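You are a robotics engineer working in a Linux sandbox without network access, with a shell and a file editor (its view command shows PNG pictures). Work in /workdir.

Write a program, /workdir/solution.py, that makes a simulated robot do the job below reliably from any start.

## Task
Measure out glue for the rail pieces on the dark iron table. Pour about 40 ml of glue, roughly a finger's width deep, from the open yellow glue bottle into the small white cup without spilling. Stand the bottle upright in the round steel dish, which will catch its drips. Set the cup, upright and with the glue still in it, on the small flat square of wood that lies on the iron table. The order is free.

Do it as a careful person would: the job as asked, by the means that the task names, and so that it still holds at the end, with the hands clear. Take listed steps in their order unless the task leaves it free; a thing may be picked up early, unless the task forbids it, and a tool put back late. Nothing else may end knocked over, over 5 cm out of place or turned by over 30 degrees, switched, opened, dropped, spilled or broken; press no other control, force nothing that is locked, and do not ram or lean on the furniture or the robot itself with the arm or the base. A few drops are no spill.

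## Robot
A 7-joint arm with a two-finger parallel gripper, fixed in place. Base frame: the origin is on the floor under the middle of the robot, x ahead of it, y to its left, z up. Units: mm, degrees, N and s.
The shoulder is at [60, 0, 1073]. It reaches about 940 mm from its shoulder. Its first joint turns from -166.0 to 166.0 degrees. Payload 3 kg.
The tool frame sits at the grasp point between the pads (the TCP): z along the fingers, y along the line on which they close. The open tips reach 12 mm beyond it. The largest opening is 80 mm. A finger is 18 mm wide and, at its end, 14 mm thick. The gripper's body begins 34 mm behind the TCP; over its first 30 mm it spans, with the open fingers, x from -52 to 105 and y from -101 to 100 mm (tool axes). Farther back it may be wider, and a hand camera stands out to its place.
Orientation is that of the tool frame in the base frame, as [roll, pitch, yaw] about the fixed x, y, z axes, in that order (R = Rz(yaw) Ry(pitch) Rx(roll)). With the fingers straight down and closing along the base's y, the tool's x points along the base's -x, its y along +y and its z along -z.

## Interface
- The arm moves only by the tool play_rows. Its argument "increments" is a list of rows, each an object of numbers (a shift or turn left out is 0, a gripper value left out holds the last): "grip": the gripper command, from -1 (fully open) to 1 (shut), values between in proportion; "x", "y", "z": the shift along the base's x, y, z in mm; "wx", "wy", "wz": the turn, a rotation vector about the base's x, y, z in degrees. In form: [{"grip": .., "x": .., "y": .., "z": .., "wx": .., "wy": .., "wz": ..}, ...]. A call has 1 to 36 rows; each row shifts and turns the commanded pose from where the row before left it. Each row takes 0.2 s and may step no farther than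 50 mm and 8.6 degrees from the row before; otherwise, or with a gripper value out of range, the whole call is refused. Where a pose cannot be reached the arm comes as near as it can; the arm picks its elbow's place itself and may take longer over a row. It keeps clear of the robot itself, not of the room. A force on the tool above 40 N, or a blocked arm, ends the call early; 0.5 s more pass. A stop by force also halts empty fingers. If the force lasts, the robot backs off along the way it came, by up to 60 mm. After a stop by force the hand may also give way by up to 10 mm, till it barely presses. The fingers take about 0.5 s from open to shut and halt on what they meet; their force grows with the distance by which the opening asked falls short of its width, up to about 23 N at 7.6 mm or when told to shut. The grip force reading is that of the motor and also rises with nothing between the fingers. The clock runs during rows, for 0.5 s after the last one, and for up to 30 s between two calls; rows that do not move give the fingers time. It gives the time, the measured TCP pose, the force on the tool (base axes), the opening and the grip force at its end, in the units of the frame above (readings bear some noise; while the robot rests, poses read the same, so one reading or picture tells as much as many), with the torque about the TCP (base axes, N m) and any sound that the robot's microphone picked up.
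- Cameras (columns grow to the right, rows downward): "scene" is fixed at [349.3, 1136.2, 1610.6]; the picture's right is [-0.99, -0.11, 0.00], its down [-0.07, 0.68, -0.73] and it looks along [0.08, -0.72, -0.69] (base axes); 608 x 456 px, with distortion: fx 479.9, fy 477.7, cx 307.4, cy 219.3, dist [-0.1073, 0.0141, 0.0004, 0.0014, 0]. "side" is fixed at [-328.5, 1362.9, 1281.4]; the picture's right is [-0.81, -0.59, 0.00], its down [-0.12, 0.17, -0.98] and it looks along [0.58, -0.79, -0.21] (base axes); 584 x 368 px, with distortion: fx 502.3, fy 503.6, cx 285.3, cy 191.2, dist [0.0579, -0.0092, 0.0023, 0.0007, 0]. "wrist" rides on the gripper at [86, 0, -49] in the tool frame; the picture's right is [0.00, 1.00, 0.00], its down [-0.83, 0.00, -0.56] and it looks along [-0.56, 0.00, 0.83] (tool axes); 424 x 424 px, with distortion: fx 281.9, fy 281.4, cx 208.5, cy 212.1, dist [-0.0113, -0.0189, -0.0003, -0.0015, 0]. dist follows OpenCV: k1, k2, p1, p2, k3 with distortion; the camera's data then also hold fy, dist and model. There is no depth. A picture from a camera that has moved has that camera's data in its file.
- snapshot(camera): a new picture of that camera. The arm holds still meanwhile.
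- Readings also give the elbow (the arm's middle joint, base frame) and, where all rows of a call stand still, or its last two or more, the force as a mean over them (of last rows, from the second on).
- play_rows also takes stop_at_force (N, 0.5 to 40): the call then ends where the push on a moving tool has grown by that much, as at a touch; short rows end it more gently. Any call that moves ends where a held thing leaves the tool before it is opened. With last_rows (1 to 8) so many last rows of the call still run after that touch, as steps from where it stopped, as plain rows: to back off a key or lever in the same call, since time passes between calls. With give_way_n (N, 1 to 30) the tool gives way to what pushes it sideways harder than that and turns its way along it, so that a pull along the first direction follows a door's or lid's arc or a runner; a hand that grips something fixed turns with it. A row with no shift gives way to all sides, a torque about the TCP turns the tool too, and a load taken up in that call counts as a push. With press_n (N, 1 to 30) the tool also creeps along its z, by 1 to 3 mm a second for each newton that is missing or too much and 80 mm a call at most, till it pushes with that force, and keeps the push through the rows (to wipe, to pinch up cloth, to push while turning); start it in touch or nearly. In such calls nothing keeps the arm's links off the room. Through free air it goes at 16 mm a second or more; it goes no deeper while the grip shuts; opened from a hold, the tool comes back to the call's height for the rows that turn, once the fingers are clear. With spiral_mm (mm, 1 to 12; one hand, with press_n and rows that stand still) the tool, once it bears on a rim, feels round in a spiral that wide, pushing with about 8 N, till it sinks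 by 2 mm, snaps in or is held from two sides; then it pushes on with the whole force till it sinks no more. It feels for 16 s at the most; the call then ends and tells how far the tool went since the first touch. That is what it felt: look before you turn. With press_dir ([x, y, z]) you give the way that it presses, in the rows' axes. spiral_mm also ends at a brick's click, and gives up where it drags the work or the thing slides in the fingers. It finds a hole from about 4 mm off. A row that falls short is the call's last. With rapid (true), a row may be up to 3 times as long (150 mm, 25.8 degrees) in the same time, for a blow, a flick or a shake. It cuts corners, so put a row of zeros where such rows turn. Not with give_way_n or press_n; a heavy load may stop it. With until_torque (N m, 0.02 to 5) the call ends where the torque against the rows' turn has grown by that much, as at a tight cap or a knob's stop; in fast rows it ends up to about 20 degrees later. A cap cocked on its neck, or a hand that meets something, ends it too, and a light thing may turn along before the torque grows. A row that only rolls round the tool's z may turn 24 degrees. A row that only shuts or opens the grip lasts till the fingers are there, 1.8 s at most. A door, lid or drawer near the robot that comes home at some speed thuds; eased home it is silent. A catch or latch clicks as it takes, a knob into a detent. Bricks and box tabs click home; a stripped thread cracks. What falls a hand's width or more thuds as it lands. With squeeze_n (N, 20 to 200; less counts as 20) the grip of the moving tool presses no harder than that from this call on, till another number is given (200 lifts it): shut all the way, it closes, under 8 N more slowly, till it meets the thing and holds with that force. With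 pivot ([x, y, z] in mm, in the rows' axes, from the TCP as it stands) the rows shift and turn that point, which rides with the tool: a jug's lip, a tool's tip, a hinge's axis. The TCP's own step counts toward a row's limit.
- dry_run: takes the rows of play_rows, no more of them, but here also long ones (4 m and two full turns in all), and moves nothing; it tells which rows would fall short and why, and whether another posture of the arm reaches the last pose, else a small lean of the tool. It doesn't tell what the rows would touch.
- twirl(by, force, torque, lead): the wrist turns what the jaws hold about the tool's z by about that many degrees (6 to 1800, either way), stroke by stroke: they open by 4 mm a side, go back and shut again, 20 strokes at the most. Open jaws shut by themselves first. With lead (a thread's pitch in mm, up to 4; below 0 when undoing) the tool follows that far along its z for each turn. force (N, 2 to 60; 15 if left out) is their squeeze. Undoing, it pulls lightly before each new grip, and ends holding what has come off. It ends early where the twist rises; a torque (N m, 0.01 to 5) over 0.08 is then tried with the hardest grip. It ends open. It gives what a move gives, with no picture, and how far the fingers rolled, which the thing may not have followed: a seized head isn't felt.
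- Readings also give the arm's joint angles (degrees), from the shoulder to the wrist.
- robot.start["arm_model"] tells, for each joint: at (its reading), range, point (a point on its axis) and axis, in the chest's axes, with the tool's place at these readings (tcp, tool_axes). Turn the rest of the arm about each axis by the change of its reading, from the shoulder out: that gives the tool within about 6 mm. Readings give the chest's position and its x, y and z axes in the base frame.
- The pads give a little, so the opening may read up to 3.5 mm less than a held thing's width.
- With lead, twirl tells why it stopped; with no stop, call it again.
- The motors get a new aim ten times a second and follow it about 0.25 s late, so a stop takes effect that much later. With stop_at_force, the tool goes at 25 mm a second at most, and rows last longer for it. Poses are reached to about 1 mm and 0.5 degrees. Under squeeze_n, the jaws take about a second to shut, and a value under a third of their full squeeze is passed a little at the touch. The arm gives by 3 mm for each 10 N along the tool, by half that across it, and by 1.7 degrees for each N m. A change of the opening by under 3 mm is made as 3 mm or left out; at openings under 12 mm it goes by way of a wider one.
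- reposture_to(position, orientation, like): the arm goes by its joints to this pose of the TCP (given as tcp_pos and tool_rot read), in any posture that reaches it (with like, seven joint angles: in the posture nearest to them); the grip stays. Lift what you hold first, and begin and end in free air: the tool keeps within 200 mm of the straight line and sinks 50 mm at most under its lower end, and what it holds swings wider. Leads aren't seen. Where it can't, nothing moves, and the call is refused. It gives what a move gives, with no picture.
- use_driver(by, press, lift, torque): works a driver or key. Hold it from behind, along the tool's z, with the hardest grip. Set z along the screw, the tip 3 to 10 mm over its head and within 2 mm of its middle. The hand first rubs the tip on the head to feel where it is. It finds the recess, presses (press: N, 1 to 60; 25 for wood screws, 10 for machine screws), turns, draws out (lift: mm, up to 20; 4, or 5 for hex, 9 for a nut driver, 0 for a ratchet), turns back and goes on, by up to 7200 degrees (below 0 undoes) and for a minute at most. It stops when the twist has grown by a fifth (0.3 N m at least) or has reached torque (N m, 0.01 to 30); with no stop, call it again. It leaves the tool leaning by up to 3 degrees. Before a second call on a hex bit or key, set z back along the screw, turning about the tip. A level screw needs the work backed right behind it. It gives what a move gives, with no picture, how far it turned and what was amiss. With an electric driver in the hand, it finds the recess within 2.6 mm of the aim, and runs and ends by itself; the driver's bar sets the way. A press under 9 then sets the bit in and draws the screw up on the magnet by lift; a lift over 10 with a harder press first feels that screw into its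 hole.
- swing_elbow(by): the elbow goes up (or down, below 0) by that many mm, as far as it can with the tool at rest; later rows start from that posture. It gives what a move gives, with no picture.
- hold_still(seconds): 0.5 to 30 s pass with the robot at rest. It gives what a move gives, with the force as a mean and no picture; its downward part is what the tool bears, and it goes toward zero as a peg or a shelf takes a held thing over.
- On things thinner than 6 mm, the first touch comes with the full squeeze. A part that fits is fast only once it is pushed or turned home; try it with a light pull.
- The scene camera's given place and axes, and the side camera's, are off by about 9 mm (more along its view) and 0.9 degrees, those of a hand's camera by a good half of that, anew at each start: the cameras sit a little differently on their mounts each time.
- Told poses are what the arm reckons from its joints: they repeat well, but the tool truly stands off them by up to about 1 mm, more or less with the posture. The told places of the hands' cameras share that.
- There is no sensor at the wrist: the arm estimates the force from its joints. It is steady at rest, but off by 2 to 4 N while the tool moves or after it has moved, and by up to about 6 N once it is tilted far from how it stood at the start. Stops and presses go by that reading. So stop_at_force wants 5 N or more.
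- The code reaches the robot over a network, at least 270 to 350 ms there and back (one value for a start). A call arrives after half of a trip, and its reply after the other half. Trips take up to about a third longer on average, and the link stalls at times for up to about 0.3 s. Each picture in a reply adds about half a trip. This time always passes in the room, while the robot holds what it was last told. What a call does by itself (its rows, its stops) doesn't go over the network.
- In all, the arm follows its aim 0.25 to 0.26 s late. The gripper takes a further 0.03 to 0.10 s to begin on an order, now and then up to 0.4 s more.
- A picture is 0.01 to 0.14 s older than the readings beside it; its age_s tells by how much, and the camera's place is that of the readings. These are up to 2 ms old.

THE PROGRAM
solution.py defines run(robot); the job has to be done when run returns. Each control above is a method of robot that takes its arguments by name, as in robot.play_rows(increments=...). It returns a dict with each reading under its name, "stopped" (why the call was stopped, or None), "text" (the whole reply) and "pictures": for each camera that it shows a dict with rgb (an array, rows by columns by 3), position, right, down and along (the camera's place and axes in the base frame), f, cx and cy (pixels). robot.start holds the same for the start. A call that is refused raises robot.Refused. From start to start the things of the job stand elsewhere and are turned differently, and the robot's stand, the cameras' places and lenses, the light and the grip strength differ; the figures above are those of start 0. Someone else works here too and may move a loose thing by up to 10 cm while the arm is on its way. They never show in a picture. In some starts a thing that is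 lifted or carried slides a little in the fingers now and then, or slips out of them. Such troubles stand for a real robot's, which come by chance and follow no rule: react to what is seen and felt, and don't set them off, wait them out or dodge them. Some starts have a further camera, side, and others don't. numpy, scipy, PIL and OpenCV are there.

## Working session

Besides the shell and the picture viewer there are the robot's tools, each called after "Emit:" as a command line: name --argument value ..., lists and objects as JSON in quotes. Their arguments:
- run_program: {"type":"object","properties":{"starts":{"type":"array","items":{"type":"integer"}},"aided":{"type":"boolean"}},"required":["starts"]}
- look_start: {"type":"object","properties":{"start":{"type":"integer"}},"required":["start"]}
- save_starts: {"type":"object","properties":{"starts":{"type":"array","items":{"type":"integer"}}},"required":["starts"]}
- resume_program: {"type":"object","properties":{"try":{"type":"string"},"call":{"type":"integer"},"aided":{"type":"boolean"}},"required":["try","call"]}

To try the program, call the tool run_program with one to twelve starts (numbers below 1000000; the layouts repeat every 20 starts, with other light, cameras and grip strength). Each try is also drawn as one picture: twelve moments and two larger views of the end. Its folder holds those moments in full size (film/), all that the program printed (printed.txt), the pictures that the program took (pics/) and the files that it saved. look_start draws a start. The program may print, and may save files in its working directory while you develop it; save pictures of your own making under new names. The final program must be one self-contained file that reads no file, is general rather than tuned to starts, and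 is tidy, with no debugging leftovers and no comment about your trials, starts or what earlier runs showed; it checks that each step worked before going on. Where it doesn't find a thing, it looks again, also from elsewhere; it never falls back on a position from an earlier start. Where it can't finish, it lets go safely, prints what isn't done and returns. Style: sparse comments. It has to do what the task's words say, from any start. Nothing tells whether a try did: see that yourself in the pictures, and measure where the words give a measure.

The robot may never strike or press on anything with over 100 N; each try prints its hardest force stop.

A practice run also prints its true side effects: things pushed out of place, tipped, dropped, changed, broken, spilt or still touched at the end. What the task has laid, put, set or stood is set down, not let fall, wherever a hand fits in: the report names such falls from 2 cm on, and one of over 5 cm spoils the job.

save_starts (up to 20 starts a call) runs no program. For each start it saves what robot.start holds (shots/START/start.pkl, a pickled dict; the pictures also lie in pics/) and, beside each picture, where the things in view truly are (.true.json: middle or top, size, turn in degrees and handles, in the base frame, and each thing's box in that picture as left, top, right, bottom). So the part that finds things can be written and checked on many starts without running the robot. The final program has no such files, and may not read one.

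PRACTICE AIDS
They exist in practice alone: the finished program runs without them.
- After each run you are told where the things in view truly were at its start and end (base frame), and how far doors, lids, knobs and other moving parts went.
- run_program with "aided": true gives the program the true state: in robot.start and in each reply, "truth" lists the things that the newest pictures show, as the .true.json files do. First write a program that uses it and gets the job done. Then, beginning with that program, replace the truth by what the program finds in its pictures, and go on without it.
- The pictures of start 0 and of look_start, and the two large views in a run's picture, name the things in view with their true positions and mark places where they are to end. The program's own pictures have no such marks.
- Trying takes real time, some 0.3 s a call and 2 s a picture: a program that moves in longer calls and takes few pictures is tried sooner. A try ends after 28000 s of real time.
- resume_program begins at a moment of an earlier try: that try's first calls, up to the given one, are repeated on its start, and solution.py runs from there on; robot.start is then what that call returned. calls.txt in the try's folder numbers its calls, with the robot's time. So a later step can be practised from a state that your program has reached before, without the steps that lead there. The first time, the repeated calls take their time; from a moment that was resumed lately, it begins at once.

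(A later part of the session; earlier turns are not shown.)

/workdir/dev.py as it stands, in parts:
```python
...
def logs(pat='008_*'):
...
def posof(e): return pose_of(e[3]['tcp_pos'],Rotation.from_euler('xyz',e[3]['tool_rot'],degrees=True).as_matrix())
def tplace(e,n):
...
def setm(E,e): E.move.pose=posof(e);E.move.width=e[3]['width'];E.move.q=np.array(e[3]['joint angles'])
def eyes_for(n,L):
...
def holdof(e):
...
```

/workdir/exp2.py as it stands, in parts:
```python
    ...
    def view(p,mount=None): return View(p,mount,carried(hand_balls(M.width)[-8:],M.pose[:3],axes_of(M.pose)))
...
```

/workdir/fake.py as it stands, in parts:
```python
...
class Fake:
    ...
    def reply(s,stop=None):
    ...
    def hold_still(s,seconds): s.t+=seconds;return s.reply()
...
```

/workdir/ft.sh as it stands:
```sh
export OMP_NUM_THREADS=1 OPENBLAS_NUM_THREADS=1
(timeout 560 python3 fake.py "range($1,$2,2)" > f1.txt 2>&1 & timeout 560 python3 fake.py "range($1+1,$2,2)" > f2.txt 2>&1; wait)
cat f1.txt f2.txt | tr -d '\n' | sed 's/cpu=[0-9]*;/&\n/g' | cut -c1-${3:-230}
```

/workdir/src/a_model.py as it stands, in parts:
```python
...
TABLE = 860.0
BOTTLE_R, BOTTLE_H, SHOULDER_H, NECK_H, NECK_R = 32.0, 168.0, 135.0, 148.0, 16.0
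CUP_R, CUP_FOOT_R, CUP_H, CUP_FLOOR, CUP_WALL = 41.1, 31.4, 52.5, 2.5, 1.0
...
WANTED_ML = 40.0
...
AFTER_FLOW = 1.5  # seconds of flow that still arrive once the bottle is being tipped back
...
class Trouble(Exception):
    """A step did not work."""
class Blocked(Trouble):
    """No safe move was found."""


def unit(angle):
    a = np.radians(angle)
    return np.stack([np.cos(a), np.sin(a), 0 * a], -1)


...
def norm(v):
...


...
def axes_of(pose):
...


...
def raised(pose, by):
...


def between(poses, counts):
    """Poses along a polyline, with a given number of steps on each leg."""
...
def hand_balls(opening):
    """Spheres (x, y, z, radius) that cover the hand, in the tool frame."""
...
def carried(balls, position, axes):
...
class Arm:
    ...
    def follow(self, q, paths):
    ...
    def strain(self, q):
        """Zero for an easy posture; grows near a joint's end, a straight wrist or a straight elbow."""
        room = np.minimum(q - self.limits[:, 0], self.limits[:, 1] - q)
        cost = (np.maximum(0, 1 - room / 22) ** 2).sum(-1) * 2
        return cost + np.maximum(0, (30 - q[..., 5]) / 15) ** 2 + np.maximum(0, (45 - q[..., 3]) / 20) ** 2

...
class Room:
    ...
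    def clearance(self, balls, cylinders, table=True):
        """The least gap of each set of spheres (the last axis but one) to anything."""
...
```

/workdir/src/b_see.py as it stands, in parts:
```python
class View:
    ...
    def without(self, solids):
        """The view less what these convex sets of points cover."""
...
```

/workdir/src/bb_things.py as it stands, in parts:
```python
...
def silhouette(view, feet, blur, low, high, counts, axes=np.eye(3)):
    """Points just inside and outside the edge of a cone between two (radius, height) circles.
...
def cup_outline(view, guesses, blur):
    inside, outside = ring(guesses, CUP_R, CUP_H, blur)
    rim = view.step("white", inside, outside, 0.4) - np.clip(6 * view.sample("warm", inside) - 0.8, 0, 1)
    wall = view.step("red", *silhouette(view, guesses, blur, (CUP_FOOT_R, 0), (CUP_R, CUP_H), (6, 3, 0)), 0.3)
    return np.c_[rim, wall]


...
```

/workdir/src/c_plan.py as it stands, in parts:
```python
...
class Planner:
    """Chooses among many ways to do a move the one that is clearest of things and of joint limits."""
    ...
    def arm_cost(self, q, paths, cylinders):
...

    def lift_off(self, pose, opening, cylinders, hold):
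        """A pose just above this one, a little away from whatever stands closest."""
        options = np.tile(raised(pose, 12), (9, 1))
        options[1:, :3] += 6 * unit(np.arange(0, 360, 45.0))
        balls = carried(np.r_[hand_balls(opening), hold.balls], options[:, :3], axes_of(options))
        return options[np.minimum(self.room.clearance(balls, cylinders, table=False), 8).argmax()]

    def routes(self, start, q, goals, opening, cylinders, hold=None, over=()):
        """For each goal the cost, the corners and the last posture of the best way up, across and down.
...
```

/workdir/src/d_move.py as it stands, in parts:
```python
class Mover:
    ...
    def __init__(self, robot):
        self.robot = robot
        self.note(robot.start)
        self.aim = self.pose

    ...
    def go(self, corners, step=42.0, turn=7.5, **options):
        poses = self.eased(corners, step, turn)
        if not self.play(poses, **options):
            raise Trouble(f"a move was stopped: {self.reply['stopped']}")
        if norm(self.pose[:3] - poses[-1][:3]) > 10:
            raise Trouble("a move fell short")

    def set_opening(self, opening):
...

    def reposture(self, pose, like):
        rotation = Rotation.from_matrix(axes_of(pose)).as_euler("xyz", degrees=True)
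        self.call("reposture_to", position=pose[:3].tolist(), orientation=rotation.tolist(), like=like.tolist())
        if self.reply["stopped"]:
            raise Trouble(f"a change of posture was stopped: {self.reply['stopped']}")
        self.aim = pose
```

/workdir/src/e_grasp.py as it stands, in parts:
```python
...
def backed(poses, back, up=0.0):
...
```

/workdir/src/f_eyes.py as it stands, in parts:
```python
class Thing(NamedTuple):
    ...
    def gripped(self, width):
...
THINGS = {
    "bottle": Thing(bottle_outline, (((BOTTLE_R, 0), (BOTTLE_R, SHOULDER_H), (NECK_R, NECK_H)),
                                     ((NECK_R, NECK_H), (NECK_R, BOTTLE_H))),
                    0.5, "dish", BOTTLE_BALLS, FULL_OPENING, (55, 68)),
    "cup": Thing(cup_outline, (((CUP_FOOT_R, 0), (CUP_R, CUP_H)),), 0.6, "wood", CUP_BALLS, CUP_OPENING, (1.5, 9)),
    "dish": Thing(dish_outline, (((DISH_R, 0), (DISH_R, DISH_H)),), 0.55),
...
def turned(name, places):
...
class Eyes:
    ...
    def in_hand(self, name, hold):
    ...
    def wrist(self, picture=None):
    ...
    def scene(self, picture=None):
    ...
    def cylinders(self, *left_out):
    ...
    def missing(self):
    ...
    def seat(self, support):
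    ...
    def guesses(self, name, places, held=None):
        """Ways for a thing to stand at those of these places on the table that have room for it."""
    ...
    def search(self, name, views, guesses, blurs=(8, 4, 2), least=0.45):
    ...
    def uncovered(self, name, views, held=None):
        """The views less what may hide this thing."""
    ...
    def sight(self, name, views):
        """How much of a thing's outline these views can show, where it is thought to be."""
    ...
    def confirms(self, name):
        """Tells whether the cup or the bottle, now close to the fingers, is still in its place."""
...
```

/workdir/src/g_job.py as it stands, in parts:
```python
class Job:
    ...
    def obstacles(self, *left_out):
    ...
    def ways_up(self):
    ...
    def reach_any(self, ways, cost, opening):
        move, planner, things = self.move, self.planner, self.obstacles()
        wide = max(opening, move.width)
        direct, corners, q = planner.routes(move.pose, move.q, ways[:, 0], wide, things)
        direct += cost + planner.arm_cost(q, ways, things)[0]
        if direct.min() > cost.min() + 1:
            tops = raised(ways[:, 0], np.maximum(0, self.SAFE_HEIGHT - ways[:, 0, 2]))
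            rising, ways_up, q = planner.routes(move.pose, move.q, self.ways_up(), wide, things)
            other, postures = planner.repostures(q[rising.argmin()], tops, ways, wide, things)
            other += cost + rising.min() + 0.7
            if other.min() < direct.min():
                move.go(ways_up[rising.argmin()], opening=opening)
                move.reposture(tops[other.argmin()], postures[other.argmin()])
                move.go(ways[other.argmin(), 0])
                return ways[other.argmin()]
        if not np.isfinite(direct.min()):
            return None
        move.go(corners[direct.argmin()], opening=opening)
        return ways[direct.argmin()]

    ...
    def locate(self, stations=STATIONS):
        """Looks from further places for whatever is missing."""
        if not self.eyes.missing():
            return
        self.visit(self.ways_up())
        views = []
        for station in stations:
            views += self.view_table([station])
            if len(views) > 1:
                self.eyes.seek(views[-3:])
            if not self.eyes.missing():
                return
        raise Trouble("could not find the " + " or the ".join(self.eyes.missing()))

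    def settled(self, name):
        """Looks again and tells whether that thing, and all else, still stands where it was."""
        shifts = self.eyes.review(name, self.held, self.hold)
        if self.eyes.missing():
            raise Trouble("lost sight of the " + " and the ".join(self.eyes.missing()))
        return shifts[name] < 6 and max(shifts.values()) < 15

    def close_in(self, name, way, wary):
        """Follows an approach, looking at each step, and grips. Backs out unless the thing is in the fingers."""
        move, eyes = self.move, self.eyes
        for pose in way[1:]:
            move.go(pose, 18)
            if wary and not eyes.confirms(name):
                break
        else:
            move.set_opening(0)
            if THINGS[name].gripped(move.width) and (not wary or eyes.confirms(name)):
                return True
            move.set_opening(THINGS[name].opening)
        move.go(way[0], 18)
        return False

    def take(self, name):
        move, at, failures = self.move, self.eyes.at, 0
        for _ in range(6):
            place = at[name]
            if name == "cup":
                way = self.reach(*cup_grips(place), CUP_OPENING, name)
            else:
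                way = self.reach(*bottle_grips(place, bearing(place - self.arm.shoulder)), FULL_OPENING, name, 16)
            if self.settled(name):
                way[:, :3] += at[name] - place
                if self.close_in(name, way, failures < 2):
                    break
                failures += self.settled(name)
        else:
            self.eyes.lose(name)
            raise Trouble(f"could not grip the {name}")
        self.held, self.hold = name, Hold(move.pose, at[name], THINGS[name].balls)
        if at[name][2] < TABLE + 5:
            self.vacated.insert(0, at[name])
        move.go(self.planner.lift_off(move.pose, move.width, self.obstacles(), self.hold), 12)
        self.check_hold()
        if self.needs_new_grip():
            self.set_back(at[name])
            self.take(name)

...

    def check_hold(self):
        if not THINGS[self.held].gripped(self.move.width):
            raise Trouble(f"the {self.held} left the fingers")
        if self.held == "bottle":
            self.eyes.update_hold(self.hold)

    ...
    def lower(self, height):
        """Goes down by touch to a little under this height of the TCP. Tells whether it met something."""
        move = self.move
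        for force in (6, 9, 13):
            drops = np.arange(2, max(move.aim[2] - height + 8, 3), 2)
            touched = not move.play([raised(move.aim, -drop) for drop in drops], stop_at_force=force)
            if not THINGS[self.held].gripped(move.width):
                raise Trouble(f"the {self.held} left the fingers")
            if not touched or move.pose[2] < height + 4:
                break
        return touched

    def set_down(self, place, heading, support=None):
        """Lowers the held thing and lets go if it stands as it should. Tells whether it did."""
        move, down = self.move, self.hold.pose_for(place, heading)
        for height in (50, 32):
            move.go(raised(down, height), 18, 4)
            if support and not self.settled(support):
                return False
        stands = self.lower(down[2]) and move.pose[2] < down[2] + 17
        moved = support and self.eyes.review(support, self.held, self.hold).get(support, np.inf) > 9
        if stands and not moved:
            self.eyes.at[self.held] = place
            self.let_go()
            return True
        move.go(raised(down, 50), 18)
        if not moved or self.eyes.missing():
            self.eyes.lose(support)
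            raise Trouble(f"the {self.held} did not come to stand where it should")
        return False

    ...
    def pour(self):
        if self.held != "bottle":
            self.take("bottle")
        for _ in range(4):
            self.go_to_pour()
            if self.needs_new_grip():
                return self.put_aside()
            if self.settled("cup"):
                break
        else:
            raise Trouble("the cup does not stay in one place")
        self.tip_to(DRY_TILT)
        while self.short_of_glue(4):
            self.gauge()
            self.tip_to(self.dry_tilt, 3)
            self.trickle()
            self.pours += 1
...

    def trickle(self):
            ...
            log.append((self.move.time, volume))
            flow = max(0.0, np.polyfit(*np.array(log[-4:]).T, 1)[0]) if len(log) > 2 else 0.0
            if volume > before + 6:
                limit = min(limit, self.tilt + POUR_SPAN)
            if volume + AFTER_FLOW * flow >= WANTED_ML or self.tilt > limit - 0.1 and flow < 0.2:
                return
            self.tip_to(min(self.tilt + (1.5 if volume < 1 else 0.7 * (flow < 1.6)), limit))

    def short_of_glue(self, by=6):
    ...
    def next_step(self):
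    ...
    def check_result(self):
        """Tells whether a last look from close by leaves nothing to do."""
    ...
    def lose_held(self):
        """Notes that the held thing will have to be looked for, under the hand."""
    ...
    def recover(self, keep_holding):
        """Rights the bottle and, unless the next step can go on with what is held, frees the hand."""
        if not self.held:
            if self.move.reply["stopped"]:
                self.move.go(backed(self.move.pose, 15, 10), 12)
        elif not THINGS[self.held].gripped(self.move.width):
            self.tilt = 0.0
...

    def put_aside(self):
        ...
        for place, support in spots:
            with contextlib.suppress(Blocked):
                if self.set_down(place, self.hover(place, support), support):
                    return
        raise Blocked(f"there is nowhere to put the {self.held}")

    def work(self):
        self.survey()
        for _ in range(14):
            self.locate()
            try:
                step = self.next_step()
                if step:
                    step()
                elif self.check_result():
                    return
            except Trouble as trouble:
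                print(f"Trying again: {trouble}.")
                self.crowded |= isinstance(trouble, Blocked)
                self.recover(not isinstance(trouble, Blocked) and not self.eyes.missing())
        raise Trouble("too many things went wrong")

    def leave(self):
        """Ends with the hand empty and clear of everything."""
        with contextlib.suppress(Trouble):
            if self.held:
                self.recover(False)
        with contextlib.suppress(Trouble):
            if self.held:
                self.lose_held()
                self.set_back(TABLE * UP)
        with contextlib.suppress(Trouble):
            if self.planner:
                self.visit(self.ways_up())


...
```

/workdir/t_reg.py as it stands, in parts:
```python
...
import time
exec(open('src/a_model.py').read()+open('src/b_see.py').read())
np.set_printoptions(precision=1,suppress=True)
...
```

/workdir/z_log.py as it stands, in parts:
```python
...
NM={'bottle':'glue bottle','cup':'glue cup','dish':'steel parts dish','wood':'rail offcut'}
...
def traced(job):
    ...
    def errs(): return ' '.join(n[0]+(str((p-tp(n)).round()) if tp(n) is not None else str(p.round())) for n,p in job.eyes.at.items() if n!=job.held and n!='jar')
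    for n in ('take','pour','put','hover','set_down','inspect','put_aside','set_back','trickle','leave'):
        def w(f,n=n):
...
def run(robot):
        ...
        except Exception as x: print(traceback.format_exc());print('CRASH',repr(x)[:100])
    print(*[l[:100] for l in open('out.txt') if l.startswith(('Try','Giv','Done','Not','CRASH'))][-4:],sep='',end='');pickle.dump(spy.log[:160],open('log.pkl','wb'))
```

```bash
cd /workdir; cat > t_p.py <<'E'
from dev import *
for n,L in logs('011_start112'):
    E=eyes_for(n,L);e=L[46];setm(E,e);E.at=dict(e[5]['at']);E.at['cup']=tplace(e,'cup');P=Planner(E.arm,E.room);things=E.cylinders()
    goal=posof(L[48])
    c,corners,q=P.routes(E.move.pose,E.move.q,goal[None],80,things);print(c,corners[0],q)
    path=between(list(corners.swapaxes(0,1)),(3,16,16,3));post,miss=E.arm.follow(E.move.q,path);print(post[0,::4],E.arm.strain(post[0,::4]))
E
python t_p.py; python - <<'E'
import sys;sys.path.insert(0,'/workdir')
from dev import *
for n,L in logs('01[01]_*'):
    Q=np.array([e[3]['joint angles'] for e in L]);E=eyes_for(n,L);s=E.arm.strain(Q);i=s.argmax();print(n[4:],round(s.max(),1),L[i][0][-24:],Q[i].round())
E
```

```text
[0.] [[ 417.2  354.2  989.7  116.2   -8.9   70.2]
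 [ 417.2  354.2  989.7  116.2   -8.9   70.2]
 [ 454.6  438.9 1006.4  125.7   -4.4   42.2]
 [ 492.1  523.5 1023.1  135.2    0.1   14.2]
 [ 492.1  523.5 1023.1  135.2    0.1   14.2]] [[ 63.5  44.8 -42.1  87.3  93.4 109.   51.8]]
[[101.4 -11.6 -59.6 143.3  14.1  29.8  91.9]
 [107.4  -9.8 -65.5 140.7  22.7  31.9  84. ]
 [120.3   1.2 -80.  133.7  46.3  43.2  64.8]
 [106.9  14.  -71.3 126.5  62.7  59.3  53.4]
 [ 96.4  20.5 -64.5 120.2  70.1  71.   49.1]
 [ 87.7  26.2 -59.  113.7  75.8  81.5  47.1]
 [ 79.9  31.5 -53.9 106.8  80.9  90.8  46.8]
 [ 72.9  36.7 -49.1  99.4  85.8  99.   47.8]
 [ 66.5  42.  -44.4  91.5  90.8 106.   50.1]
 [ 63.5  44.8 -42.1  87.3  93.4 109.   51.8]] [0. 0. 0. 0. 0. 0. 0. 0. 0. 0.]
start10 0.0 survey [-33. -28.  -8. 115.  -3.  91. -12.]
start13 0.0 pour/take/check_hold [  41.   35.  -18.   97. -141.   28.  -20.]
start15 0.0 pour/gauge [  1. -18.  10. 153. -12.  44. -88.]
start16 0.2 pour/carry/check_hold [ 61.  61.  13.  36.  40. 139.  55.]
start17 0.0 put/set_down [-38.   0.  33. 145. -17.  30. -50.]
start18 0.1 pour/take/close_in [-25.  34.  -0.  97. 147.  31.  25.]
start100 0.0 survey [ 88. -28.  -6. 115.  -3.  91.  18.]
start101 0.4 pour/take/check_hold [-36.  32.  14.  98. 152.  27.  14.]
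start102 0.0 survey [ 44. -28.  -3. 114.  -1.  91. -14.]
start103 0.3 pour/take/check_hold [-36.  37.  13.  91. 147.  24.  19.]
start104 0.0 survey [ -9. -28.  11. 114.   5.  92.  10.]
start106 0.3 pour/take/check_hold [ 42.  59. -27.  61. 141.  22.  57.]
start107 0.0 pour/take/close_in [ -1.  35.  14.  99. 144.  30.  19.]
start112 3.2 pour/take/close_in [164. -94. -91.  94. -21.  58.  98.]
start114 0.1 pour/take/close_in [ 21.  28. -12. 112. 147.  41.  27.]
start119 0.0 put/set_down [-32. -11.  36. 154.  -7.  34. -26.]
```

```bash
cd /workdir; python - <<'E'
def sub(f,a,b):
    s=open(f).read();assert s.count(a)==1,(f,a,s.count(a));open(f,'w').write(s.replace(a,b))
sub('src/bb_things.py','''    wall = view.step("red", *silhouette(view, guesses, blur, (CUP_FOOT_R, 0)''','''    glue = np.where(guesses[:, 2:3] > TABLE + 5, view.step("yellow", inside, outside, 0.25), -2)
    wall = view.step("red", *silhouette(view, guesses, blur, (CUP_FOOT_R, 0)''')
sub('src/bb_things.py','''    return np.c_[rim, wall]
''','''    return np.c_[np.maximum(rim, glue), wall]
''')
f='src/a_model.py'
sub(f,'''        """Zero for an easy posture; grows near a joint's end, a straight wrist or a straight elbow."""
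''','''        """Zero for an easy posture; grows near a joint's end, a straight wrist or elbow or a locked shoulder."""
''')
sub(f,'''        return cost + np.maximum(0, (30''','''        cost += np.maximum(0, 1 - np.abs(q[..., 1]) / 18) * np.maximum(0, 50 - np.abs(np.abs(q[..., 2]) - 90)) / 22
        return cost + np.maximum(0, (30''')
sub(f,'''    """No safe move was found."""
''','''    """No safe move was found."""


class Gone(Trouble):
    """A thing is nowhere to be seen."""
''')
f='src/d_move.py'
sub(f,'''        self.robot = robot
''','''        self.robot, self.cramped = robot, False
''')
sub(f,'''            raise Trouble("a move fell short")''','''            self.cramped = True
            raise Blocked("a move fell short")''')
sub(f,'''    def reposture(self, pose, like):
''','''    def reposture(self, pose, like):
        self.cramped = False
''')
f='src/g_job.py'
sub(f,'''        direct += cost + planner.arm_cost(q, ways, things)[0]
''','''        direct += cost + planner.arm_cost(q, ways, things)[0] + 5 * move.cramped
''')
sub(f,'''                move.go(ways_up[rising.argmin()], opening=opening)
''','''                with contextlib.suppress(Blocked):
                    move.go(ways_up[rising.argmin()], opening=opening)
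                if move.pose[2] < self.SAFE_HEIGHT - 60:
                    raise Blocked("the hand does not get clear of the table")
''')
sub(f,'''        raise Trouble("could not find the " + " or the ".join(self.eyes.missing()))''','''        raise Gone("could not find the " + " or the ".join(self.eyes.missing()))''')
sub(f,'''        if self.eyes.missing():
            raise Trouble("lost sight of''','''        if name not in shifts or self.eyes.missing() and not self.held:
            raise Trouble("lost sight of''')
sub(f,'''        if not moved or self.eyes.missing():
''','''        if not moved or support in self.eyes.missing():
''')
sub(f,'''        for _ in range(14):
            self.locate()
            try:
                step = self.next_step()
                if step:
                    step()
                elif self.check_result():
                    return
            except Trouble as trouble:
                print(f"Trying again: {trouble}.")
                self.crowded |= isinstance(trouble, Blocked)
                self.recover(not isinstance(trouble, Blocked) and not self.eyes.missing())
''','''        blocked = False
        for _ in range(18):
            try:
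                self.recover(keep_holding=not blocked and not self.eyes.missing())
                self.locate()
                step, blocked = self.next_step(), False
                if step:
                    step()
                elif self.check_result():
                    return
            except Gone:
                raise
            except Trouble as trouble:
                print(f"Trying again: {trouble}.")
                blocked = isinstance(trouble, Blocked)
                self.crowded |= blocked
''')
sub(f,"self.recover(False)","self.recover(keep_holding=False)")
sub(f,'''np.array(log[-4:]).T''','''np.array(log[-5:]).T''')
sub(f,'''(1.5 if volume < 1 else 0.7 * (flow < 1.6))''','''(1.5 if volume < 1 else 0.6 * (flow < 1.3))''')
sub(f,'''self.short_of_glue(4)''','''self.short_of_glue(5)''')
sub(f,'''volume + AFTER_FLOW * flow >= WANTED_ML or''','''volume + AFTER_FLOW * flow >= WANTED_ML - 1 or''')
sub('z_log.py',"'put_aside','set_back'","'put_aside','set_back'")
E
python t_c.py cup 011_start102:-3 011_start106:-3; grep -n "lose(support)" -B3 -A3 src/g_job.py; cat > t_c2.py <<'E'
from dev import *
R={0:[],1:[]}
for n,L in logs(sys.argv[1]):
    E=eyes_for(n,L)
    for i,e in enumerate(L):
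        if e[1]!='scene' or 'survey' in e[0] or e[5]['held']=='cup':continue
        w=L[i-1]
        setm(E,w);held=w[5]['held'];cover=E.in_hand(held,holdof(w));E.scene_mount=e[5]['sm']
        V=[E.wrist(w[2]).without(cover),E.scene(e[2]).without(cover)]
        E.at={k:tplace(e,k) for k in NM};U=E.uncovered('cup',V,held)
        on=E.at['cup'][2]>865;c=E.at['cup']
        if not on: E.at['cup']=E.seat('wood')
        if E.sight('cup',U)<.35 or not on and norm(c-E.at['cup'])<100: continue
        g,sc=E.search('cup',U,turned('cup',E.at['cup'][None]),(4,2),.15)
        R[int(on)].append((n[4:],i,float(round(sc,2)),round(norm(g-E.at['cup'])),float(round(E.sight('cup',U),1))))
print('empty',np.percentile([x[2] for x in R[0]],[50,90,100])*100,len(R[0]))
print('on',np.percentile([x[2] for x in R[1]],[0,10,50,90])*100,len(R[1]));print([x for x in R[1] if x[2]<.4 or x[3]>8])
E
python t_c2.py '01[01]_*'
```

```text
011_start102 70 put/set_down/settled None 0.0 0.0
011_start102 71 put/set_down/settled 0.32 0.93 0.93
011_start106 68 put/set_down/settled None 0.0 0.0
011_start106 69 put/set_down/settled 0.54 1.0 1.0
216-            return True
217-        move.go(raised(down, 50), 18)
218-        if not moved or support in self.eyes.missing():
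219:            self.eyes.lose(support)
220-            raise Trouble(f"the {self.held} did not come to stand where it should")
221-        return False
222-
empty [27.  35.6 44. ] 29
on [35. 58. 69. 82.] 131
[('start102', 33, 0.37, 2, 0.4), ('start102', 71, 0.35, 2, 0.9), ('start102', 74, 0.35, 2, 1.0), ('start102', 77, 0.35, 2, 1.0), ('start112', 54, 0.62, 11, 0.6)]
```

```bash
cd /workdir; python - <<'E'
def sub(f,a,b):
    s=open(f).read();assert s.count(a)==1,(f,a,s.count(a));open(f,'w').write(s.replace(a,b))
f='src/c_plan.py'
sub(f,'''    def lift_off(self, pose, opening, cylinders, hold):
        """A pose just above this one, a little away from whatever stands closest."""
        options = np.tile(raised(pose, 12), (9, 1))
        options[1:, :3] += 6 * unit(np.arange(0, 360, 45.0))
        balls = carried(np.r_[hand_balls(opening), hold.balls], options[:, :3], axes_of(options))
        return options[np.minimum(self.room.clearance(balls, cylinders, table=False), 8).argmax()]
''','''    def freest(self, poses, balls, cylinders):
        """The first of these poses that is well clear of everything, or else the clearest."""
        gaps = self.room.clearance(carried(balls, poses[:, :3], axes_of(poses)), cylinders, table=False)
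        return poses[np.minimum(gaps, 8).argmax()]
''')
f='src/g_job.py'
sub(f,'''        move.go(self.planner.lift_off(move.pose, move.width, self.obstacles(), self.hold), 12)
''','''        lifts = np.tile(raised(move.pose, 12), (9, 1))
        lifts[1:, :3] += 6 * unit(np.arange(0, 360, 45.0))
        move.go(self.planner.freest(lifts, np.r_[hand_balls(move.width), self.hold.balls], self.obstacles()), 12)
''')
sub(f,'''        for pose in way[1:]:
            move.go(pose, 18)
            if wary and not eyes.confirms(name):
                break
        else:
            move.set_opening(0)
            if THINGS[name].gripped(move.width) and (not wary or eyes.confirms(name)):
                return True
            move.set_opening(THINGS[name].opening)
''','''        with contextlib.suppress(Trouble):
            for pose in way[1:]:
                move.go(pose, 18)
                if wary and not eyes.confirms(name):
                    break
            else:
                move.set_opening(0)
                if THINGS[name].gripped(move.width) and (not wary or eyes.confirms(name)):
                    return True
                move.set_opening(THINGS[name].opening)
''')
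sub(f,'''            if self.move.reply["stopped"]:
                self.move.go(backed(self.move.pose, 15, 10), 12)
''','''            ways_out = np.array([backed(self.move.pose, *way) for way in ((10, 10), (0, 40), (45, 25), (30, 90))])
            self.move.go(self.planner.freest(ways_out, hand_balls(self.move.width), self.obstacles()), 12)
''')
sub(f,'''        blocked = False
        for _ in range(18):
            try:
                self.recover(keep_holding=not blocked and not self.eyes.missing())
                self.locate()
                step, blocked = self.next_step(), False
''','''        setback = None
        for _ in range(18):
            try:
                if setback or self.eyes.missing():
                    self.recover(keep_holding=not isinstance(setback, Blocked) and not self.eyes.missing())
                self.locate()
                step, setback = self.next_step(), None
''')
sub(f,'''                blocked = isinstance(trouble, Blocked)
                self.crowded |= blocked
''','''                self.crowded |= isinstance(trouble, Blocked)
                setback = trouble
''')
E
bash ft.sh 0 20 150
```

```text
0 v 5 puc tac po tab Rpub [] t=133 cpu=3;
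2 v 5 puc tac po tab pub [] t=134 cpu=3;
4 v 5 puc tac po tab pub [] t=140 cpu=3;
6 v 5 puc tac po tab pub [] t=139 cpu=3;
8 v 5 puc tac po tab pub [] t=132 cpu=2;
10 v 5 puc tac po tab pub [] t=135 cpu=2;
12 v 5 puc tac Rpo tab pub [] t=145 cpu=2;
14 v 5 puc tac po tab pub [] t=137 cpu=2;
16 Rv 5 puc tac po tab pub [] t=137 cpu=3;
18 v 5 puc tac po tab pub [] t=135 cpu=3;
1 v 5 puc tac po tab Rpub [] t=137 cpu=2;
3 v 5 puc tac po tab pub [] t=136 cpu=3;
5 v 5 puc tac po tab pub [] t=135 cpu=3;
7 v 5 puc tac po tab pub [] t=138 cpu=2;
9 v 5 puc tac po tab Rpub [] t=138 cpu=3;
11 v 5 puc tac po tab pub [] t=137 cpu=3;
13 v 5 puc tac po tab pub [] t=137 cpu=2;
15 v 5 puc tac po tab pub [] t=132 cpu=2;
17 v 5 puc tac po tab Rpub [] t=136 cpu=2;
19 v 5 puc tac po tab pub [] t=137 cpu=2;
```

```bash
cd /workdir; awk '$2>86 && $2<97' runs/011_start114/calls.txt; cat > solution.py <<'E'
import cv2
def run(robot):
    s=robot.start;print(s['text'][:300],s['grasp_force'],s['width'])
    r=robot.snapshot(camera='wrist');cv2.imwrite('w.png',r['pictures']['wrist']['rgb'][:,:,::-1])
    print([(t['centre'],t['tilt']) for t in r.get('truth',[]) if t['name']=='glue bottle'])
    r=robot.hold_still(seconds=1);print(r['width'],r['grasp_force'],r['contact_force'])
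E
```

```text
56 86.7 s play_rows
57 87.0 s snapshot
58 88.7 s play_rows
59 89.0 s snapshot
60 92.4 s play_rows
61 93.7 s play_rows
62 96.6 s play_rows
```

Emit:
resume_program --try "011_start114" --call 60 --aided true

```text
start 114: the program ran to its end; ended at 95 s after 2 calls; force stops 0; side effects: glue bottle is still touched; picture: runs/012_start114/film.png
truly, at the start (base frame, mm): glue bottle middle [764.0, 154.0, 944.0], turned 124.0 degrees; glue cup middle [677.0, 434.0, 886.0], turned 21.0 degrees; steel parts dish middle [500.0, 570.0, 881.0], turned 90.0 degrees; rail offcut middle [501.0, 369.0, 870.0], turned 15.0 degrees; red nozzle cover middle [670.0, 173.0, 907.0], turned 90.0 degrees; fence middle [699.0, 256.0, 891.0], slid to 0.0 (shut -920.0, open 570.0)
truly, at the end (base frame, mm): glue bottle middle [764.0, 152.0, 958.0], turned 125.0 degrees; glue cup middle [500.0, 370.0, 906.0], turned 49.0 degrees; steel parts dish middle [500.0, 570.0, 881.0], turned 90.0 degrees; rail offcut middle [501.0, 369.0, 870.0], turned 15.0 degrees; red nozzle cover middle [670.0, 173.0, 907.0], turned 90.0 degrees; middle bar clamp pull pin middle [873.0, 52.0, 964.0], slid to -0.0 (shut 0.0, open 7.0); fence middle [699.0, 256.0, 891.0], slid to 0.0 (shut -920.0, open 570.0); middle bar clamp tail stop middle [882.0, 52.0, 912.0], slid to 0.0 (shut -337.0, open 180.0); upper right bar clamp tail stop middle [882.0, 464.0, 986.0], slid to 0.0 (shut -337.0, open 180.0); middle bar clamp middle [1033.0, 52.0, 908.0], turned 90.0 degrees; upper right bar clamp pull pin middle [873.0, 464.0, 934.0], slid to -0.0 (shut 0.0, open 7.0); glued cherry panel middle [1097.0, 40.0, 938.0], turned 90.0 degrees; chisel middle [1145.0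, 152.0, 958.0], turned -91.0 degrees; edge guard middle [1146.0, 258.0, 953.0], turned -91.0 degrees; upper right bar clamp middle [1033.0, 464.0, 990.0], turned -90.0 degrees; jar of finishing oil middle [780.0, 575.0, 903.0], turned 90.0 degrees
truly, parts that move: fence slides from -920 (shut) to 570 (open) mm: 0 at the start, 0 to 0 on the way, 0 at the end; upper right bar clamp tail stop slides from -337 (shut) to 180 (open) mm: 0 at the start, 0 to 0 on the way, 0 at the end; upper right bar clamp pull pin slides from 0 (shut) to 7 (open) mm: -0 at the start, -0 to -0 on the way, -0 at the end; middle bar clamp pull pin slides from 0 (shut) to 7 (open) mm: -0 at the start, -0 to -0 on the way, -0 at the end; middle bar clamp tail stop slides from -337 (shut) to 180 (open) mm: 0 at the start, 0 to 0 on the way, 0 at the end; right bar clamp tail stop slides from -337 (shut) to 180 (open) mm: 0 at the start, 0 to 0 on the way, 0 at the end; fence lock lever turns from 0 (shut) to 75 (open) degrees: -0 at the start, -0 to -0 on the way, -0 at the end
time_s: 92.4
tcp_pos: [761.8, 152.3, 1047.6]
tool_rot: [-177.7, -75.6, 29.0]
contact_force: [-0.3, 3.0, 0.5]
torque: [-0.15, 0.48, -0.2]
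width: 32.5
grasp_force: 29.9
joint angles: [24.5, 19.0, -15.0, 110.8, 137.7, 33.1, 37.5]
elbow: [231.0, 55.0, 1346.2]
joints allow a turn about the tool's z of: [ 29.9 32.5
[([764.0, 152.0, 958.0], 1)]
32.8 30.0 [0.2, 2.8, 0.9]
```

View /workdir/runs/012_start114/w.png

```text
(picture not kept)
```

```bash
cd /workdir; python - <<'E'
def sub(f,a,b):
    s=open(f).read();assert s.count(a)==1,(f,a,s.count(a));open(f,'w').write(s.replace(a,b))
f='src/g_job.py'
sub(f,'''            if not THINGS[self.held].gripped(move.width):
                raise Trouble(f"the {self.held} left the fingers")
            if not touched or move.pose[2] < height + 4:
''','''            if not touched or move.pose[2] < height + 4 or not self.holding():
''')
sub(f,'''        stands = self.lower(down[2]) and move.pose[2] < down[2] + 17
''','''        stands = self.lower(down[2]) and move.pose[2] < down[2] + 17
        if not self.holding():
            raise Trouble(f"the {self.held} left the fingers")
''')
sub(f,'''    def check_hold(self):
        if not THINGS[self.held].gripped(self.move.width):
''','''    def holding(self):
        return THINGS[self.held].gripped(self.move.width)

    def check_hold(self):
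        if not self.holding():
''')
sub(f,'''            self.move.go(self.planner.freest(ways_out, hand_balls(self.move.width), self.obstacles()), 12)
        elif not THINGS[self.held].gripped(self.move.width):
            self.tilt = 0.0
            self.lose_held()
''','''            with contextlib.suppress(Blocked):
                self.move.go(self.planner.freest(ways_out, hand_balls(self.move.width), self.obstacles()), 12)
        elif not self.holding():
            self.lose_held()
            if self.move.width > NECK_R and self.tilt < 1:  # the fingers have caught the bottle's neck
                self.lower(TABLE + NECK_H + 10)
            self.tilt = 0.0
''')
sub('z_log.py',"[-4:],sep=''","[-4:],sep='\\n'")
sub('z_log.py',"l[:100] for","l[:100].strip() for")
E
rm -rf runs/*/pics runs/008_* runs/012_*; cat src/*.py z_log.py > solution.py; python -c "import solution"; cp solution.py keep_013.py
```

```text
(no output)
```

Emit:
run_program --starts '[114,112,205,208,209,210,211,213]' --aided true

```text
start 114: the program ran to its end; ended at 246 s after 187 calls; force stops 0; side effects: none; picture: runs/013_start114/film.png
truly, at the start (base frame, mm): glue bottle middle [764.0, 154.0, 944.0], turned 124.0 degrees; glue cup middle [677.0, 434.0, 886.0], turned 21.0 degrees; steel parts dish middle [500.0, 570.0, 881.0], turned 90.0 degrees; rail offcut middle [501.0, 369.0, 870.0], turned 15.0 degrees; red nozzle cover middle [670.0, 173.0, 907.0], turned 90.0 degrees; fence middle [699.0, 256.0, 891.0], slid to 0.0 (shut -920.0, open 570.0)
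truly, at the end (base frame, mm): glue bottle middle [496.0, 581.0, 958.0], turned -152.0 degrees; glue cup middle [501.0, 370.0, 906.0], turned -2.0 degrees; steel parts dish middle [500.0, 570.0, 881.0], turned 90.0 degrees; rail offcut middle [501.0, 369.0, 870.0], turned 15.0 degrees; fence middle [699.0, 256.0, 891.0], slid to 0.0 (shut -920.0, open 570.0); oil jar lid middle [685.0, 565.0, 865.0], turned 90.0 degrees; upper right bar clamp pull pin middle [873.0, 464.0, 934.0], slid to -0.0 (shut 0.0, open 7.0); upper right bar clamp tail stop middle [882.0, 464.0, 986.0], slid to 0.0 (shut -337.0, open 180.0); jar of finishing oil middle [780.0, 575.0, 903.0], turned 90.0 degrees; middle bar clamp pull pin middle [873.0, 52.0, 964.0], slid to -0.0 (shut 0.0, open 7.0); oil brush middle [745.0, 650.0, 868.0], turned 178.0 degrees; middle bar clamp tail stop middle [882.0, 52.0, 912.0], slid to 0.0 (shut -337.0, open 180.0); fence lock lever middle [197.0, 256.0, 777.0], turned to -0.0 degrees (shut 0.0, open 75.0); wax sponge middle [600.0, 730.0, 876.0]
truly, parts that move: fence slides from -920 (shut) to 570 (open) mm: 0 at the start, 0 to 0 on the way, 0 at the end; upper right bar clamp tail stop slides from -337 (shut) to 180 (open) mm: 0 at the start, 0 to 0 on the way, 0 at the end; upper right bar clamp pull pin slides from 0 (shut) to 7 (open) mm: -0 at the start, -0 to -0 on the way, -0 at the end; middle bar clamp pull pin slides from 0 (shut) to 7 (open) mm: -0 at the start, -0 to -0 on the way, -0 at the end; middle bar clamp tail stop slides from -337 (shut) to 180 (open) mm: 0 at the start, 0 to 0 on the way, 0 at the end; fence lock lever turns from 0 (shut) to 75 (open) degrees: -0 at the start, -0 to -0 on the way, -0 at the end
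Done, with about 41 ml in the cup.

start 112: the program ran to its end; ended at 371 s after 276 calls; force stops 0; side effects: none; picture: runs/013_start112/film.png
truly, at the start (base frame, mm): glue bottle middle [572.0, 414.0, 944.0], turned 16.0 degrees; glue cup middle [687.0, 419.0, 886.0], turned -107.0 degrees; steel parts dish middle [434.0, 580.0, 881.0], turned 117.0 degrees; rail offcut middle [447.0, 385.0, 870.0], turned -5.0 degrees; fence lock lever middle [197.0, 256.0, 777.0], turned to -0.0 degrees (shut 0.0, open 75.0)
truly, at the end (base frame, mm): glue bottle middle [438.0, 575.0, 958.0], turned 14.0 degrees; glue cup middle [447.0, 386.0, 906.0], turned -102.0 degrees; steel parts dish middle [434.0, 580.0, 881.0], turned 117.0 degrees; rail offcut middle [447.0, 385.0, 870.0], turned -5.0 degrees; fence middle [699.0, 256.0, 891.0], slid to 0.0 (shut -920.0, open 570.0); red nozzle cover middle [670.0, 173.0, 907.0], turned 90.0 degrees; oil jar lid middle [685.0, 565.0, 865.0], turned 90.0 degrees; fence lock lever middle [197.0, 256.0, 777.0], turned to -0.0 degrees (shut 0.0, open 75.0); jar of finishing oil middle [780.0, 575.0, 903.0], turned 90.0 degrees; upper right bar clamp pull pin middle [873.0, 464.0, 934.0], slid to -0.0 (shut 0.0, open 7.0); upper right bar clamp tail stop middle [882.0, 464.0, 986.0], slid to 0.0 (shut -337.0, open 180.0); oil brush middle [745.0, 650.0, 868.0], turned 178.0 degrees
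truly, parts that move: fence lock lever turns from 0 (shut) to 75 (open) degrees: -0 at the start, -0 to -0 on the way, -0 at the end; upper right bar clamp tail stop slides from -337 (shut) to 180 (open) mm: 0 at the start, 0 to 0 on the way, 0 at the end; fence slides from -920 (shut) to 570 (open) mm: 0 at the start, 0 to 0 on the way, 0 at the end; upper right bar clamp pull pin slides from 0 (shut) to 7 (open) mm: -0 at the start, -0 to -0 on the way, -0 at the end; middle bar clamp pull pin slides from 0 (shut) to 7 (open) mm: -0 at the start, -0 to -0 on the way, -0 at the end; middle bar clamp tail stop slides from -337 (shut) to 180 (open) mm: 0 at the start, 0 to 0 on the way, 0 at the end
Trying again: there is no clear way for the cup to the wood.
Done, with about 37 ml in the cup.

start 205: the program ran to its end; ended at 210 s after 164 calls; force stops 0; side effects: none; picture: runs/013_start205/film.png
truly, at the start (base frame, mm): glue bottle middle [709.0, 465.0, 944.0], turned -18.0 degrees; glue cup middle [572.0, 446.0, 886.0], turned 121.0 degrees; steel parts dish middle [231.0, 383.0, 881.0], turned -15.0 degrees; rail offcut middle [453.0, 231.0, 870.0], turned 95.0 degrees; wax sponge middle [297.0, 552.0, 876.0]; oil jar lid middle [474.0, 495.0, 865.0], turned 135.0 degrees; oil brush middle [456.0, 598.0, 868.0], turned -137.0 degrees; jar of finishing oil middle [534.0, 569.0, 903.0], turned 135.0 degrees; wax tin lid middle [173.0, 640.0, 866.0], turned 155.0 degrees
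truly, at the end (base frame, mm): glue bottle middle [232.0, 384.0, 958.0], turned 170.0 degrees; glue cup middle [454.0, 230.0, 906.0], turned 69.0 degrees; steel parts dish middle [231.0, 383.0, 881.0], turned -15.0 degrees; rail offcut middle [453.0, 231.0, 870.0], turned 95.0 degrees; oil jar lid middle [474.0, 495.0, 865.0], turned 135.0 degrees; jar of finishing oil middle [534.0, 569.0, 903.0], turned 135.0 degrees; fence middle [702.0, 286.0, 891.0], slid to 0.0 (shut -920.0, open 570.0); oil brush middle [456.0, 598.0, 868.0], turned -137.0 degrees; upper right bar clamp tail stop middle [685.0, 563.0, 986.0], slid to 0.0 (shut -337.0, open 180.0); wax sponge middle [297.0, 552.0, 876.0]; upper right bar clamp pull pin middle [678.0, 556.0, 934.0], slid to -0.0 (shut 0.0, open 7.0); red nozzle cover middle [741.0, 207.0, 907.0], turned 135.0 degrees; nozzle cap middle [741.0, 207.0, 886.0], turned 135.0 degrees
truly, parts that move: upper right bar clamp tail stop slides from -337 (shut) to 180 (open) mm: 0 at the start, 0 to 0 on the way, 0 at the end; upper right bar clamp pull pin slides from 0 (shut) to 7 (open) mm: -0 at the start, -0 to -0 on the way, -0 at the end; fence slides from -920 (shut) to 570 (open) mm: 0 at the start, 0 to 0 on the way, 0 at the end; middle bar clamp pull pin slides from 0 (shut) to 7 (open) mm: -0 at the start, -0 to -0 on the way, -0 at the end; middle bar clamp tail stop slides from -337 (shut) to 180 (open) mm: 0 at the start, 0 to 0 on the way, 0 at the end; right bar clamp pull pin slides from 0 (shut) to 7 (open) mm: -0 at the start, -0 to -0 on the way, -0 at the end; right bar clamp tail stop slides from -337 (shut) to 180 (open) mm: 0 at the start, 0 to 0 on the way, 0 at the end; fence lock lever turns from 0 (shut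) to 75 (open) degrees: -0 at the start, -0 to -0 on the way, -0 at the end
Done, with about 41 ml in the cup.

start 208: the program ran to its end; ended at 194 s after 151 calls; force stops 0; side effects: none; picture: runs/013_start208/film.png
truly, at the start (base frame, mm): glue bottle middle [714.0, 372.0, 944.0], turned 69.0 degrees; glue cup middle [581.0, 356.0, 886.0], turned 105.0 degrees; steel parts dish middle [397.0, 571.0, 881.0], turned 51.0 degrees; rail offcut middle [429.0, 385.0, 870.0], turned -86.0 degrees; red nozzle cover middle [670.0, 173.0, 907.0], turned 90.0 degrees; nozzle cap middle [670.0, 173.0, 886.0], turned 90.0 degrees
truly, at the end (base frame, mm): glue bottle middle [398.0, 572.0, 958.0], turned 56.0 degrees; glue cup middle [429.0, 385.0, 906.0], turned 105.0 degrees; steel parts dish middle [397.0, 571.0, 881.0], turned 51.0 degrees; rail offcut middle [429.0, 385.0, 870.0], turned -86.0 degrees; fence lock lever middle [197.0, 256.0, 777.0], turned to -0.0 degrees (shut 0.0, open 75.0); fence middle [699.0, 256.0, 891.0], slid to -0.0 (shut -920.0, open 570.0); red nozzle cover middle [670.0, 173.0, 907.0], turned 90.0 degrees; oil jar lid middle [685.0, 565.0, 865.0], turned 90.0 degrees; wax sponge middle [600.0, 730.0, 876.0]
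truly, parts that move: upper right bar clamp tail stop slides from -337 (shut) to 180 (open) mm: 0 at the start, 0 to 0 on the way, 0 at the end; fence slides from -920 (shut) to 570 (open) mm: -0 at the start, -0 to -0 on the way, -0 at the end; upper right bar clamp pull pin slides from 0 (shut) to 7 (open) mm: -0 at the start, -0 to -0 on the way, -0 at the end; middle bar clamp pull pin slides from 0 (shut) to 7 (open) mm: -0 at the start, -0 to -0 on the way, -0 at the end; fence lock lever turns from 0 (shut) to 75 (open) degrees: -0 at the start, -0 to -0 on the way, -0 at the end; middle bar clamp tail stop slides from -337 (shut) to 180 (open) mm: 0 at the start, 0 to 0 on the way, 0 at the end
Done, with about 39 ml in the cup.

start 209: the program ran to its end; ended at 235 s after 179 calls; force stops 0; side effects: none; picture: runs/013_start209/film.png
truly, at the start (base frame, mm): glue bottle middle [812.0, 348.0, 944.0], turned 29.0 degrees; glue cup middle [580.0, 418.0, 886.0], turned -49.0 degrees; steel parts dish middle [426.0, 633.0, 881.0], turned 67.0 degrees; rail offcut middle [391.0, 466.0, 870.0], turned -115.0 degrees; red nozzle cover middle [670.0, 173.0, 907.0], turned 90.0 degrees; nozzle cap middle [670.0, 173.0, 886.0], turned 90.0 degrees; fence lock lever middle [197.0, 256.0, 777.0], turned to -0.0 degrees (shut 0.0, open 75.0); fence middle [699.0, 256.0, 891.0], slid to -0.0 (shut -920.0, open 570.0)
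truly, at the end (base frame, mm): glue bottle middle [430.0, 634.0, 958.0], turned 61.0 degrees; glue cup middle [393.0, 468.0, 906.0], turned -47.0 degrees; steel parts dish middle [426.0, 633.0, 881.0], turned 67.0 degrees; rail offcut middle [391.0, 466.0, 870.0], turned -115.0 degrees; fence lock lever middle [197.0, 256.0, 777.0], turned to -0.0 degrees (shut 0.0, open 75.0); oil jar lid middle [685.0, 565.0, 865.0], turned 90.0 degrees; wax sponge middle [600.0, 730.0, 876.0]
truly, parts that move: fence lock lever turns from 0 (shut) to 75 (open) degrees: -0 at the start, -0 to -0 on the way, -0 at the end; fence slides from -920 (shut) to 570 (open) mm: -0 at the start, -0 to -0 on the way, -0 at the end; upper right bar clamp tail stop slides from -337 (shut) to 180 (open) mm: 0 at the start, 0 to 0 on the way, 0 at the end; upper right bar clamp pull pin slides from 0 (shut) to 7 (open) mm: -0 at the start, -0 to -0 on the way, -0 at the end; middle bar clamp pull pin slides from 0 (shut) to 7 (open) mm: -0 at the start, -0 to -0 on the way, -0 at the end; middle bar clamp tail stop slides from -337 (shut) to 180 (open) mm: 0 at the start, 0 to 0 on the way, 0 at the end
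Done, with about 46 ml in the cup.

start 210: the program ran to its end; ended at 193 s after 155 calls; force stops 0; side effects: none; picture: runs/013_start210/film.png
truly, at the start (base frame, mm): glue bottle middle [694.0, -248.0, 944.0], turned -100.0 degrees; glue cup middle [659.0, -69.0, 886.0], turned 154.0 degrees; steel parts dish middle [721.0, 109.0, 881.0], turned 29.0 degrees; rail offcut middle [554.0, 49.0, 870.0], turned -30.0 degrees
truly, at the end (base frame, mm): glue bottle middle [718.0, 113.0, 958.0], turned -101.0 degrees; glue cup middle [554.0, 53.0, 906.0], turned 157.0 degrees; steel parts dish middle [721.0, 109.0, 881.0], turned 29.0 degrees; rail offcut middle [554.0, 49.0, 870.0], turned -30.0 degrees; fence lock lever middle [285.0, 6.0, 777.0], turned to -0.0 degrees (shut 0.0, open 75.0); wax sponge middle [905.0, 56.0, 876.0]; oil jar lid middle [849.0, -120.0, 865.0], turned 45.0 degrees
truly, parts that move: upper right bar clamp tail stop slides from -337 (shut) to 180 (open) mm: 0 at the start, 0 to 0 on the way, 0 at the end; fence slides from -920 (shut) to 570 (open) mm: 0 at the start, 0 to 0 on the way, 0 at the end; upper right bar clamp pull pin slides from 0 (shut) to 7 (open) mm: -0 at the start, -0 to -0 on the way, -0 at the end; middle bar clamp pull pin slides from 0 (shut) to 7 (open) mm: -0 at the start, -0 to -0 on the way, -0 at the end; middle bar clamp tail stop slides from -337 (shut) to 180 (open) mm: 0 at the start, 0 to 0 on the way, 0 at the end; fence lock lever turns from 0 (shut) to 75 (open) degrees: -0 at the start, -0 to -0 on the way, -0 at the end
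Done, with about 38 ml in the cup.

start 211: the program ran to its end; ended at 233 s after 172 calls; force stops 0; side effects: none; picture: runs/013_start211/film.png
truly, at the start (base frame, mm): glue bottle middle [757.0, -337.0, 944.0], turned -145.0 degrees; glue cup middle [710.0, -231.0, 886.0], turned 72.0 degrees; steel parts dish middle [686.0, 45.0, 881.0], turned 126.0 degrees; rail offcut middle [513.0, -77.0, 870.0], turned -38.0 degrees; red nozzle cover middle [561.0, -387.0, 907.0], turned 45.0 degrees; fence middle [640.0, -348.0, 891.0], slid to 0.0 (shut -920.0, open 570.0); nozzle cap middle [561.0, -387.0, 886.0], turned 45.0 degrees; fence lock lever middle [285.0, 6.0, 777.0], turned to -0.0 degrees (shut 0.0, open 75.0)
truly, at the end (base frame, mm): glue bottle middle [688.0, 40.0, 958.0], turned -174.0 degrees; glue cup middle [515.0, -79.0, 906.0], turned -129.0 degrees; steel parts dish middle [686.0, 45.0, 881.0], turned 126.0 degrees; rail offcut middle [513.0, -77.0, 870.0], turned -38.0 degrees; fence lock lever middle [285.0, 6.0, 777.0], turned to -0.0 degrees (shut 0.0, open 75.0); fence middle [640.0, -348.0, 891.0], slid to -0.0 (shut -920.0, open 570.0); oil jar lid middle [849.0, -120.0, 865.0], turned 45.0 degrees; red nozzle cover middle [561.0, -387.0, 907.0], turned 45.0 degrees; wax sponge middle [905.0, 57.0, 876.0]
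truly, parts that move: fence slides from -920 (shut) to 570 (open) mm: 0 at the start, 0 to 0 on the way, -0 at the end; fence lock lever turns from 0 (shut) to 75 (open) degrees: -0 at the start, -0 to -0 on the way, -0 at the end; upper right bar clamp tail stop slides from -337 (shut) to 180 (open) mm: 0 at the start, 0 to 0 on the way, 0 at the end; upper right bar clamp pull pin slides from 0 (shut) to 7 (open) mm: -0 at the start, -0 to -0 on the way, -0 at the end; middle bar clamp pull pin slides from 0 (shut) to 7 (open) mm: -0 at the start, -0 to -0 on the way, -0 at the end; middle bar clamp tail stop slides from -337 (shut) to 180 (open) mm: 0 at the start, 0 to 0 on the way, 0 at the end
Done, with about 40 ml in the cup.

start 213: the program ran to its end; ended at 222 s after 169 calls; force stops 0; side effects: none; picture: runs/013_start213/film.png
truly, at the start (base frame, mm): glue bottle middle [769.0, 306.0, 944.0], turned -156.0 degrees; glue cup middle [590.0, 429.0, 886.0], turned 94.0 degrees; steel parts dish middle [470.0, 604.0, 881.0], turned -146.0 degrees; rail offcut middle [446.0, 338.0, 870.0], turned 52.0 degrees; fence lock lever middle [247.0, 206.0, 777.0], turned to -0.0 degrees (shut 0.0, open 75.0); red nozzle cover middle [720.0, 123.0, 907.0], turned 90.0 degrees
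truly, at the end (base frame, mm): glue bottle middle [474.0, 602.0, 958.0], turned -176.0 degrees; glue cup middle [447.0, 339.0, 906.0], turned 95.0 degrees; steel parts dish middle [470.0, 604.0, 881.0], turned -146.0 degrees; rail offcut middle [446.0, 338.0, 870.0], turned 52.0 degrees; fence lock lever middle [247.0, 206.0, 777.0], turned to -0.0 degrees (shut 0.0, open 75.0); oil jar lid middle [735.0, 515.0, 865.0], turned 90.0 degrees; fence middle [749.0, 206.0, 891.0], slid to 0.0 (shut -920.0, open 570.0); red nozzle cover middle [720.0, 123.0, 907.0], turned 90.0 degrees; nozzle cap middle [720.0, 123.0, 886.0], turned 90.0 degrees
truly, parts that move: fence lock lever turns from 0 (shut) to 75 (open) degrees: -0 at the start, -0 to -0 on the way, -0 at the end; upper right bar clamp tail stop slides from -337 (shut) to 180 (open) mm: 0 at the start, 0 to 0 on the way, 0 at the end; fence slides from -920 (shut) to 570 (open) mm: 0 at the start, 0 to 0 on the way, 0 at the end; upper right bar clamp pull pin slides from 0 (shut) to 7 (open) mm: -0 at the start, -0 to -0 on the way, -0 at the end; middle bar clamp pull pin slides from 0 (shut) to 7 (open) mm: -0 at the start, -0 to -0 on the way, -0 at the end; middle bar clamp tail stop slides from -337 (shut) to 180 (open) mm: 0 at the start, 0 to 0 on the way, 0 at the end
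Done, with about 40 ml in the cup.
```

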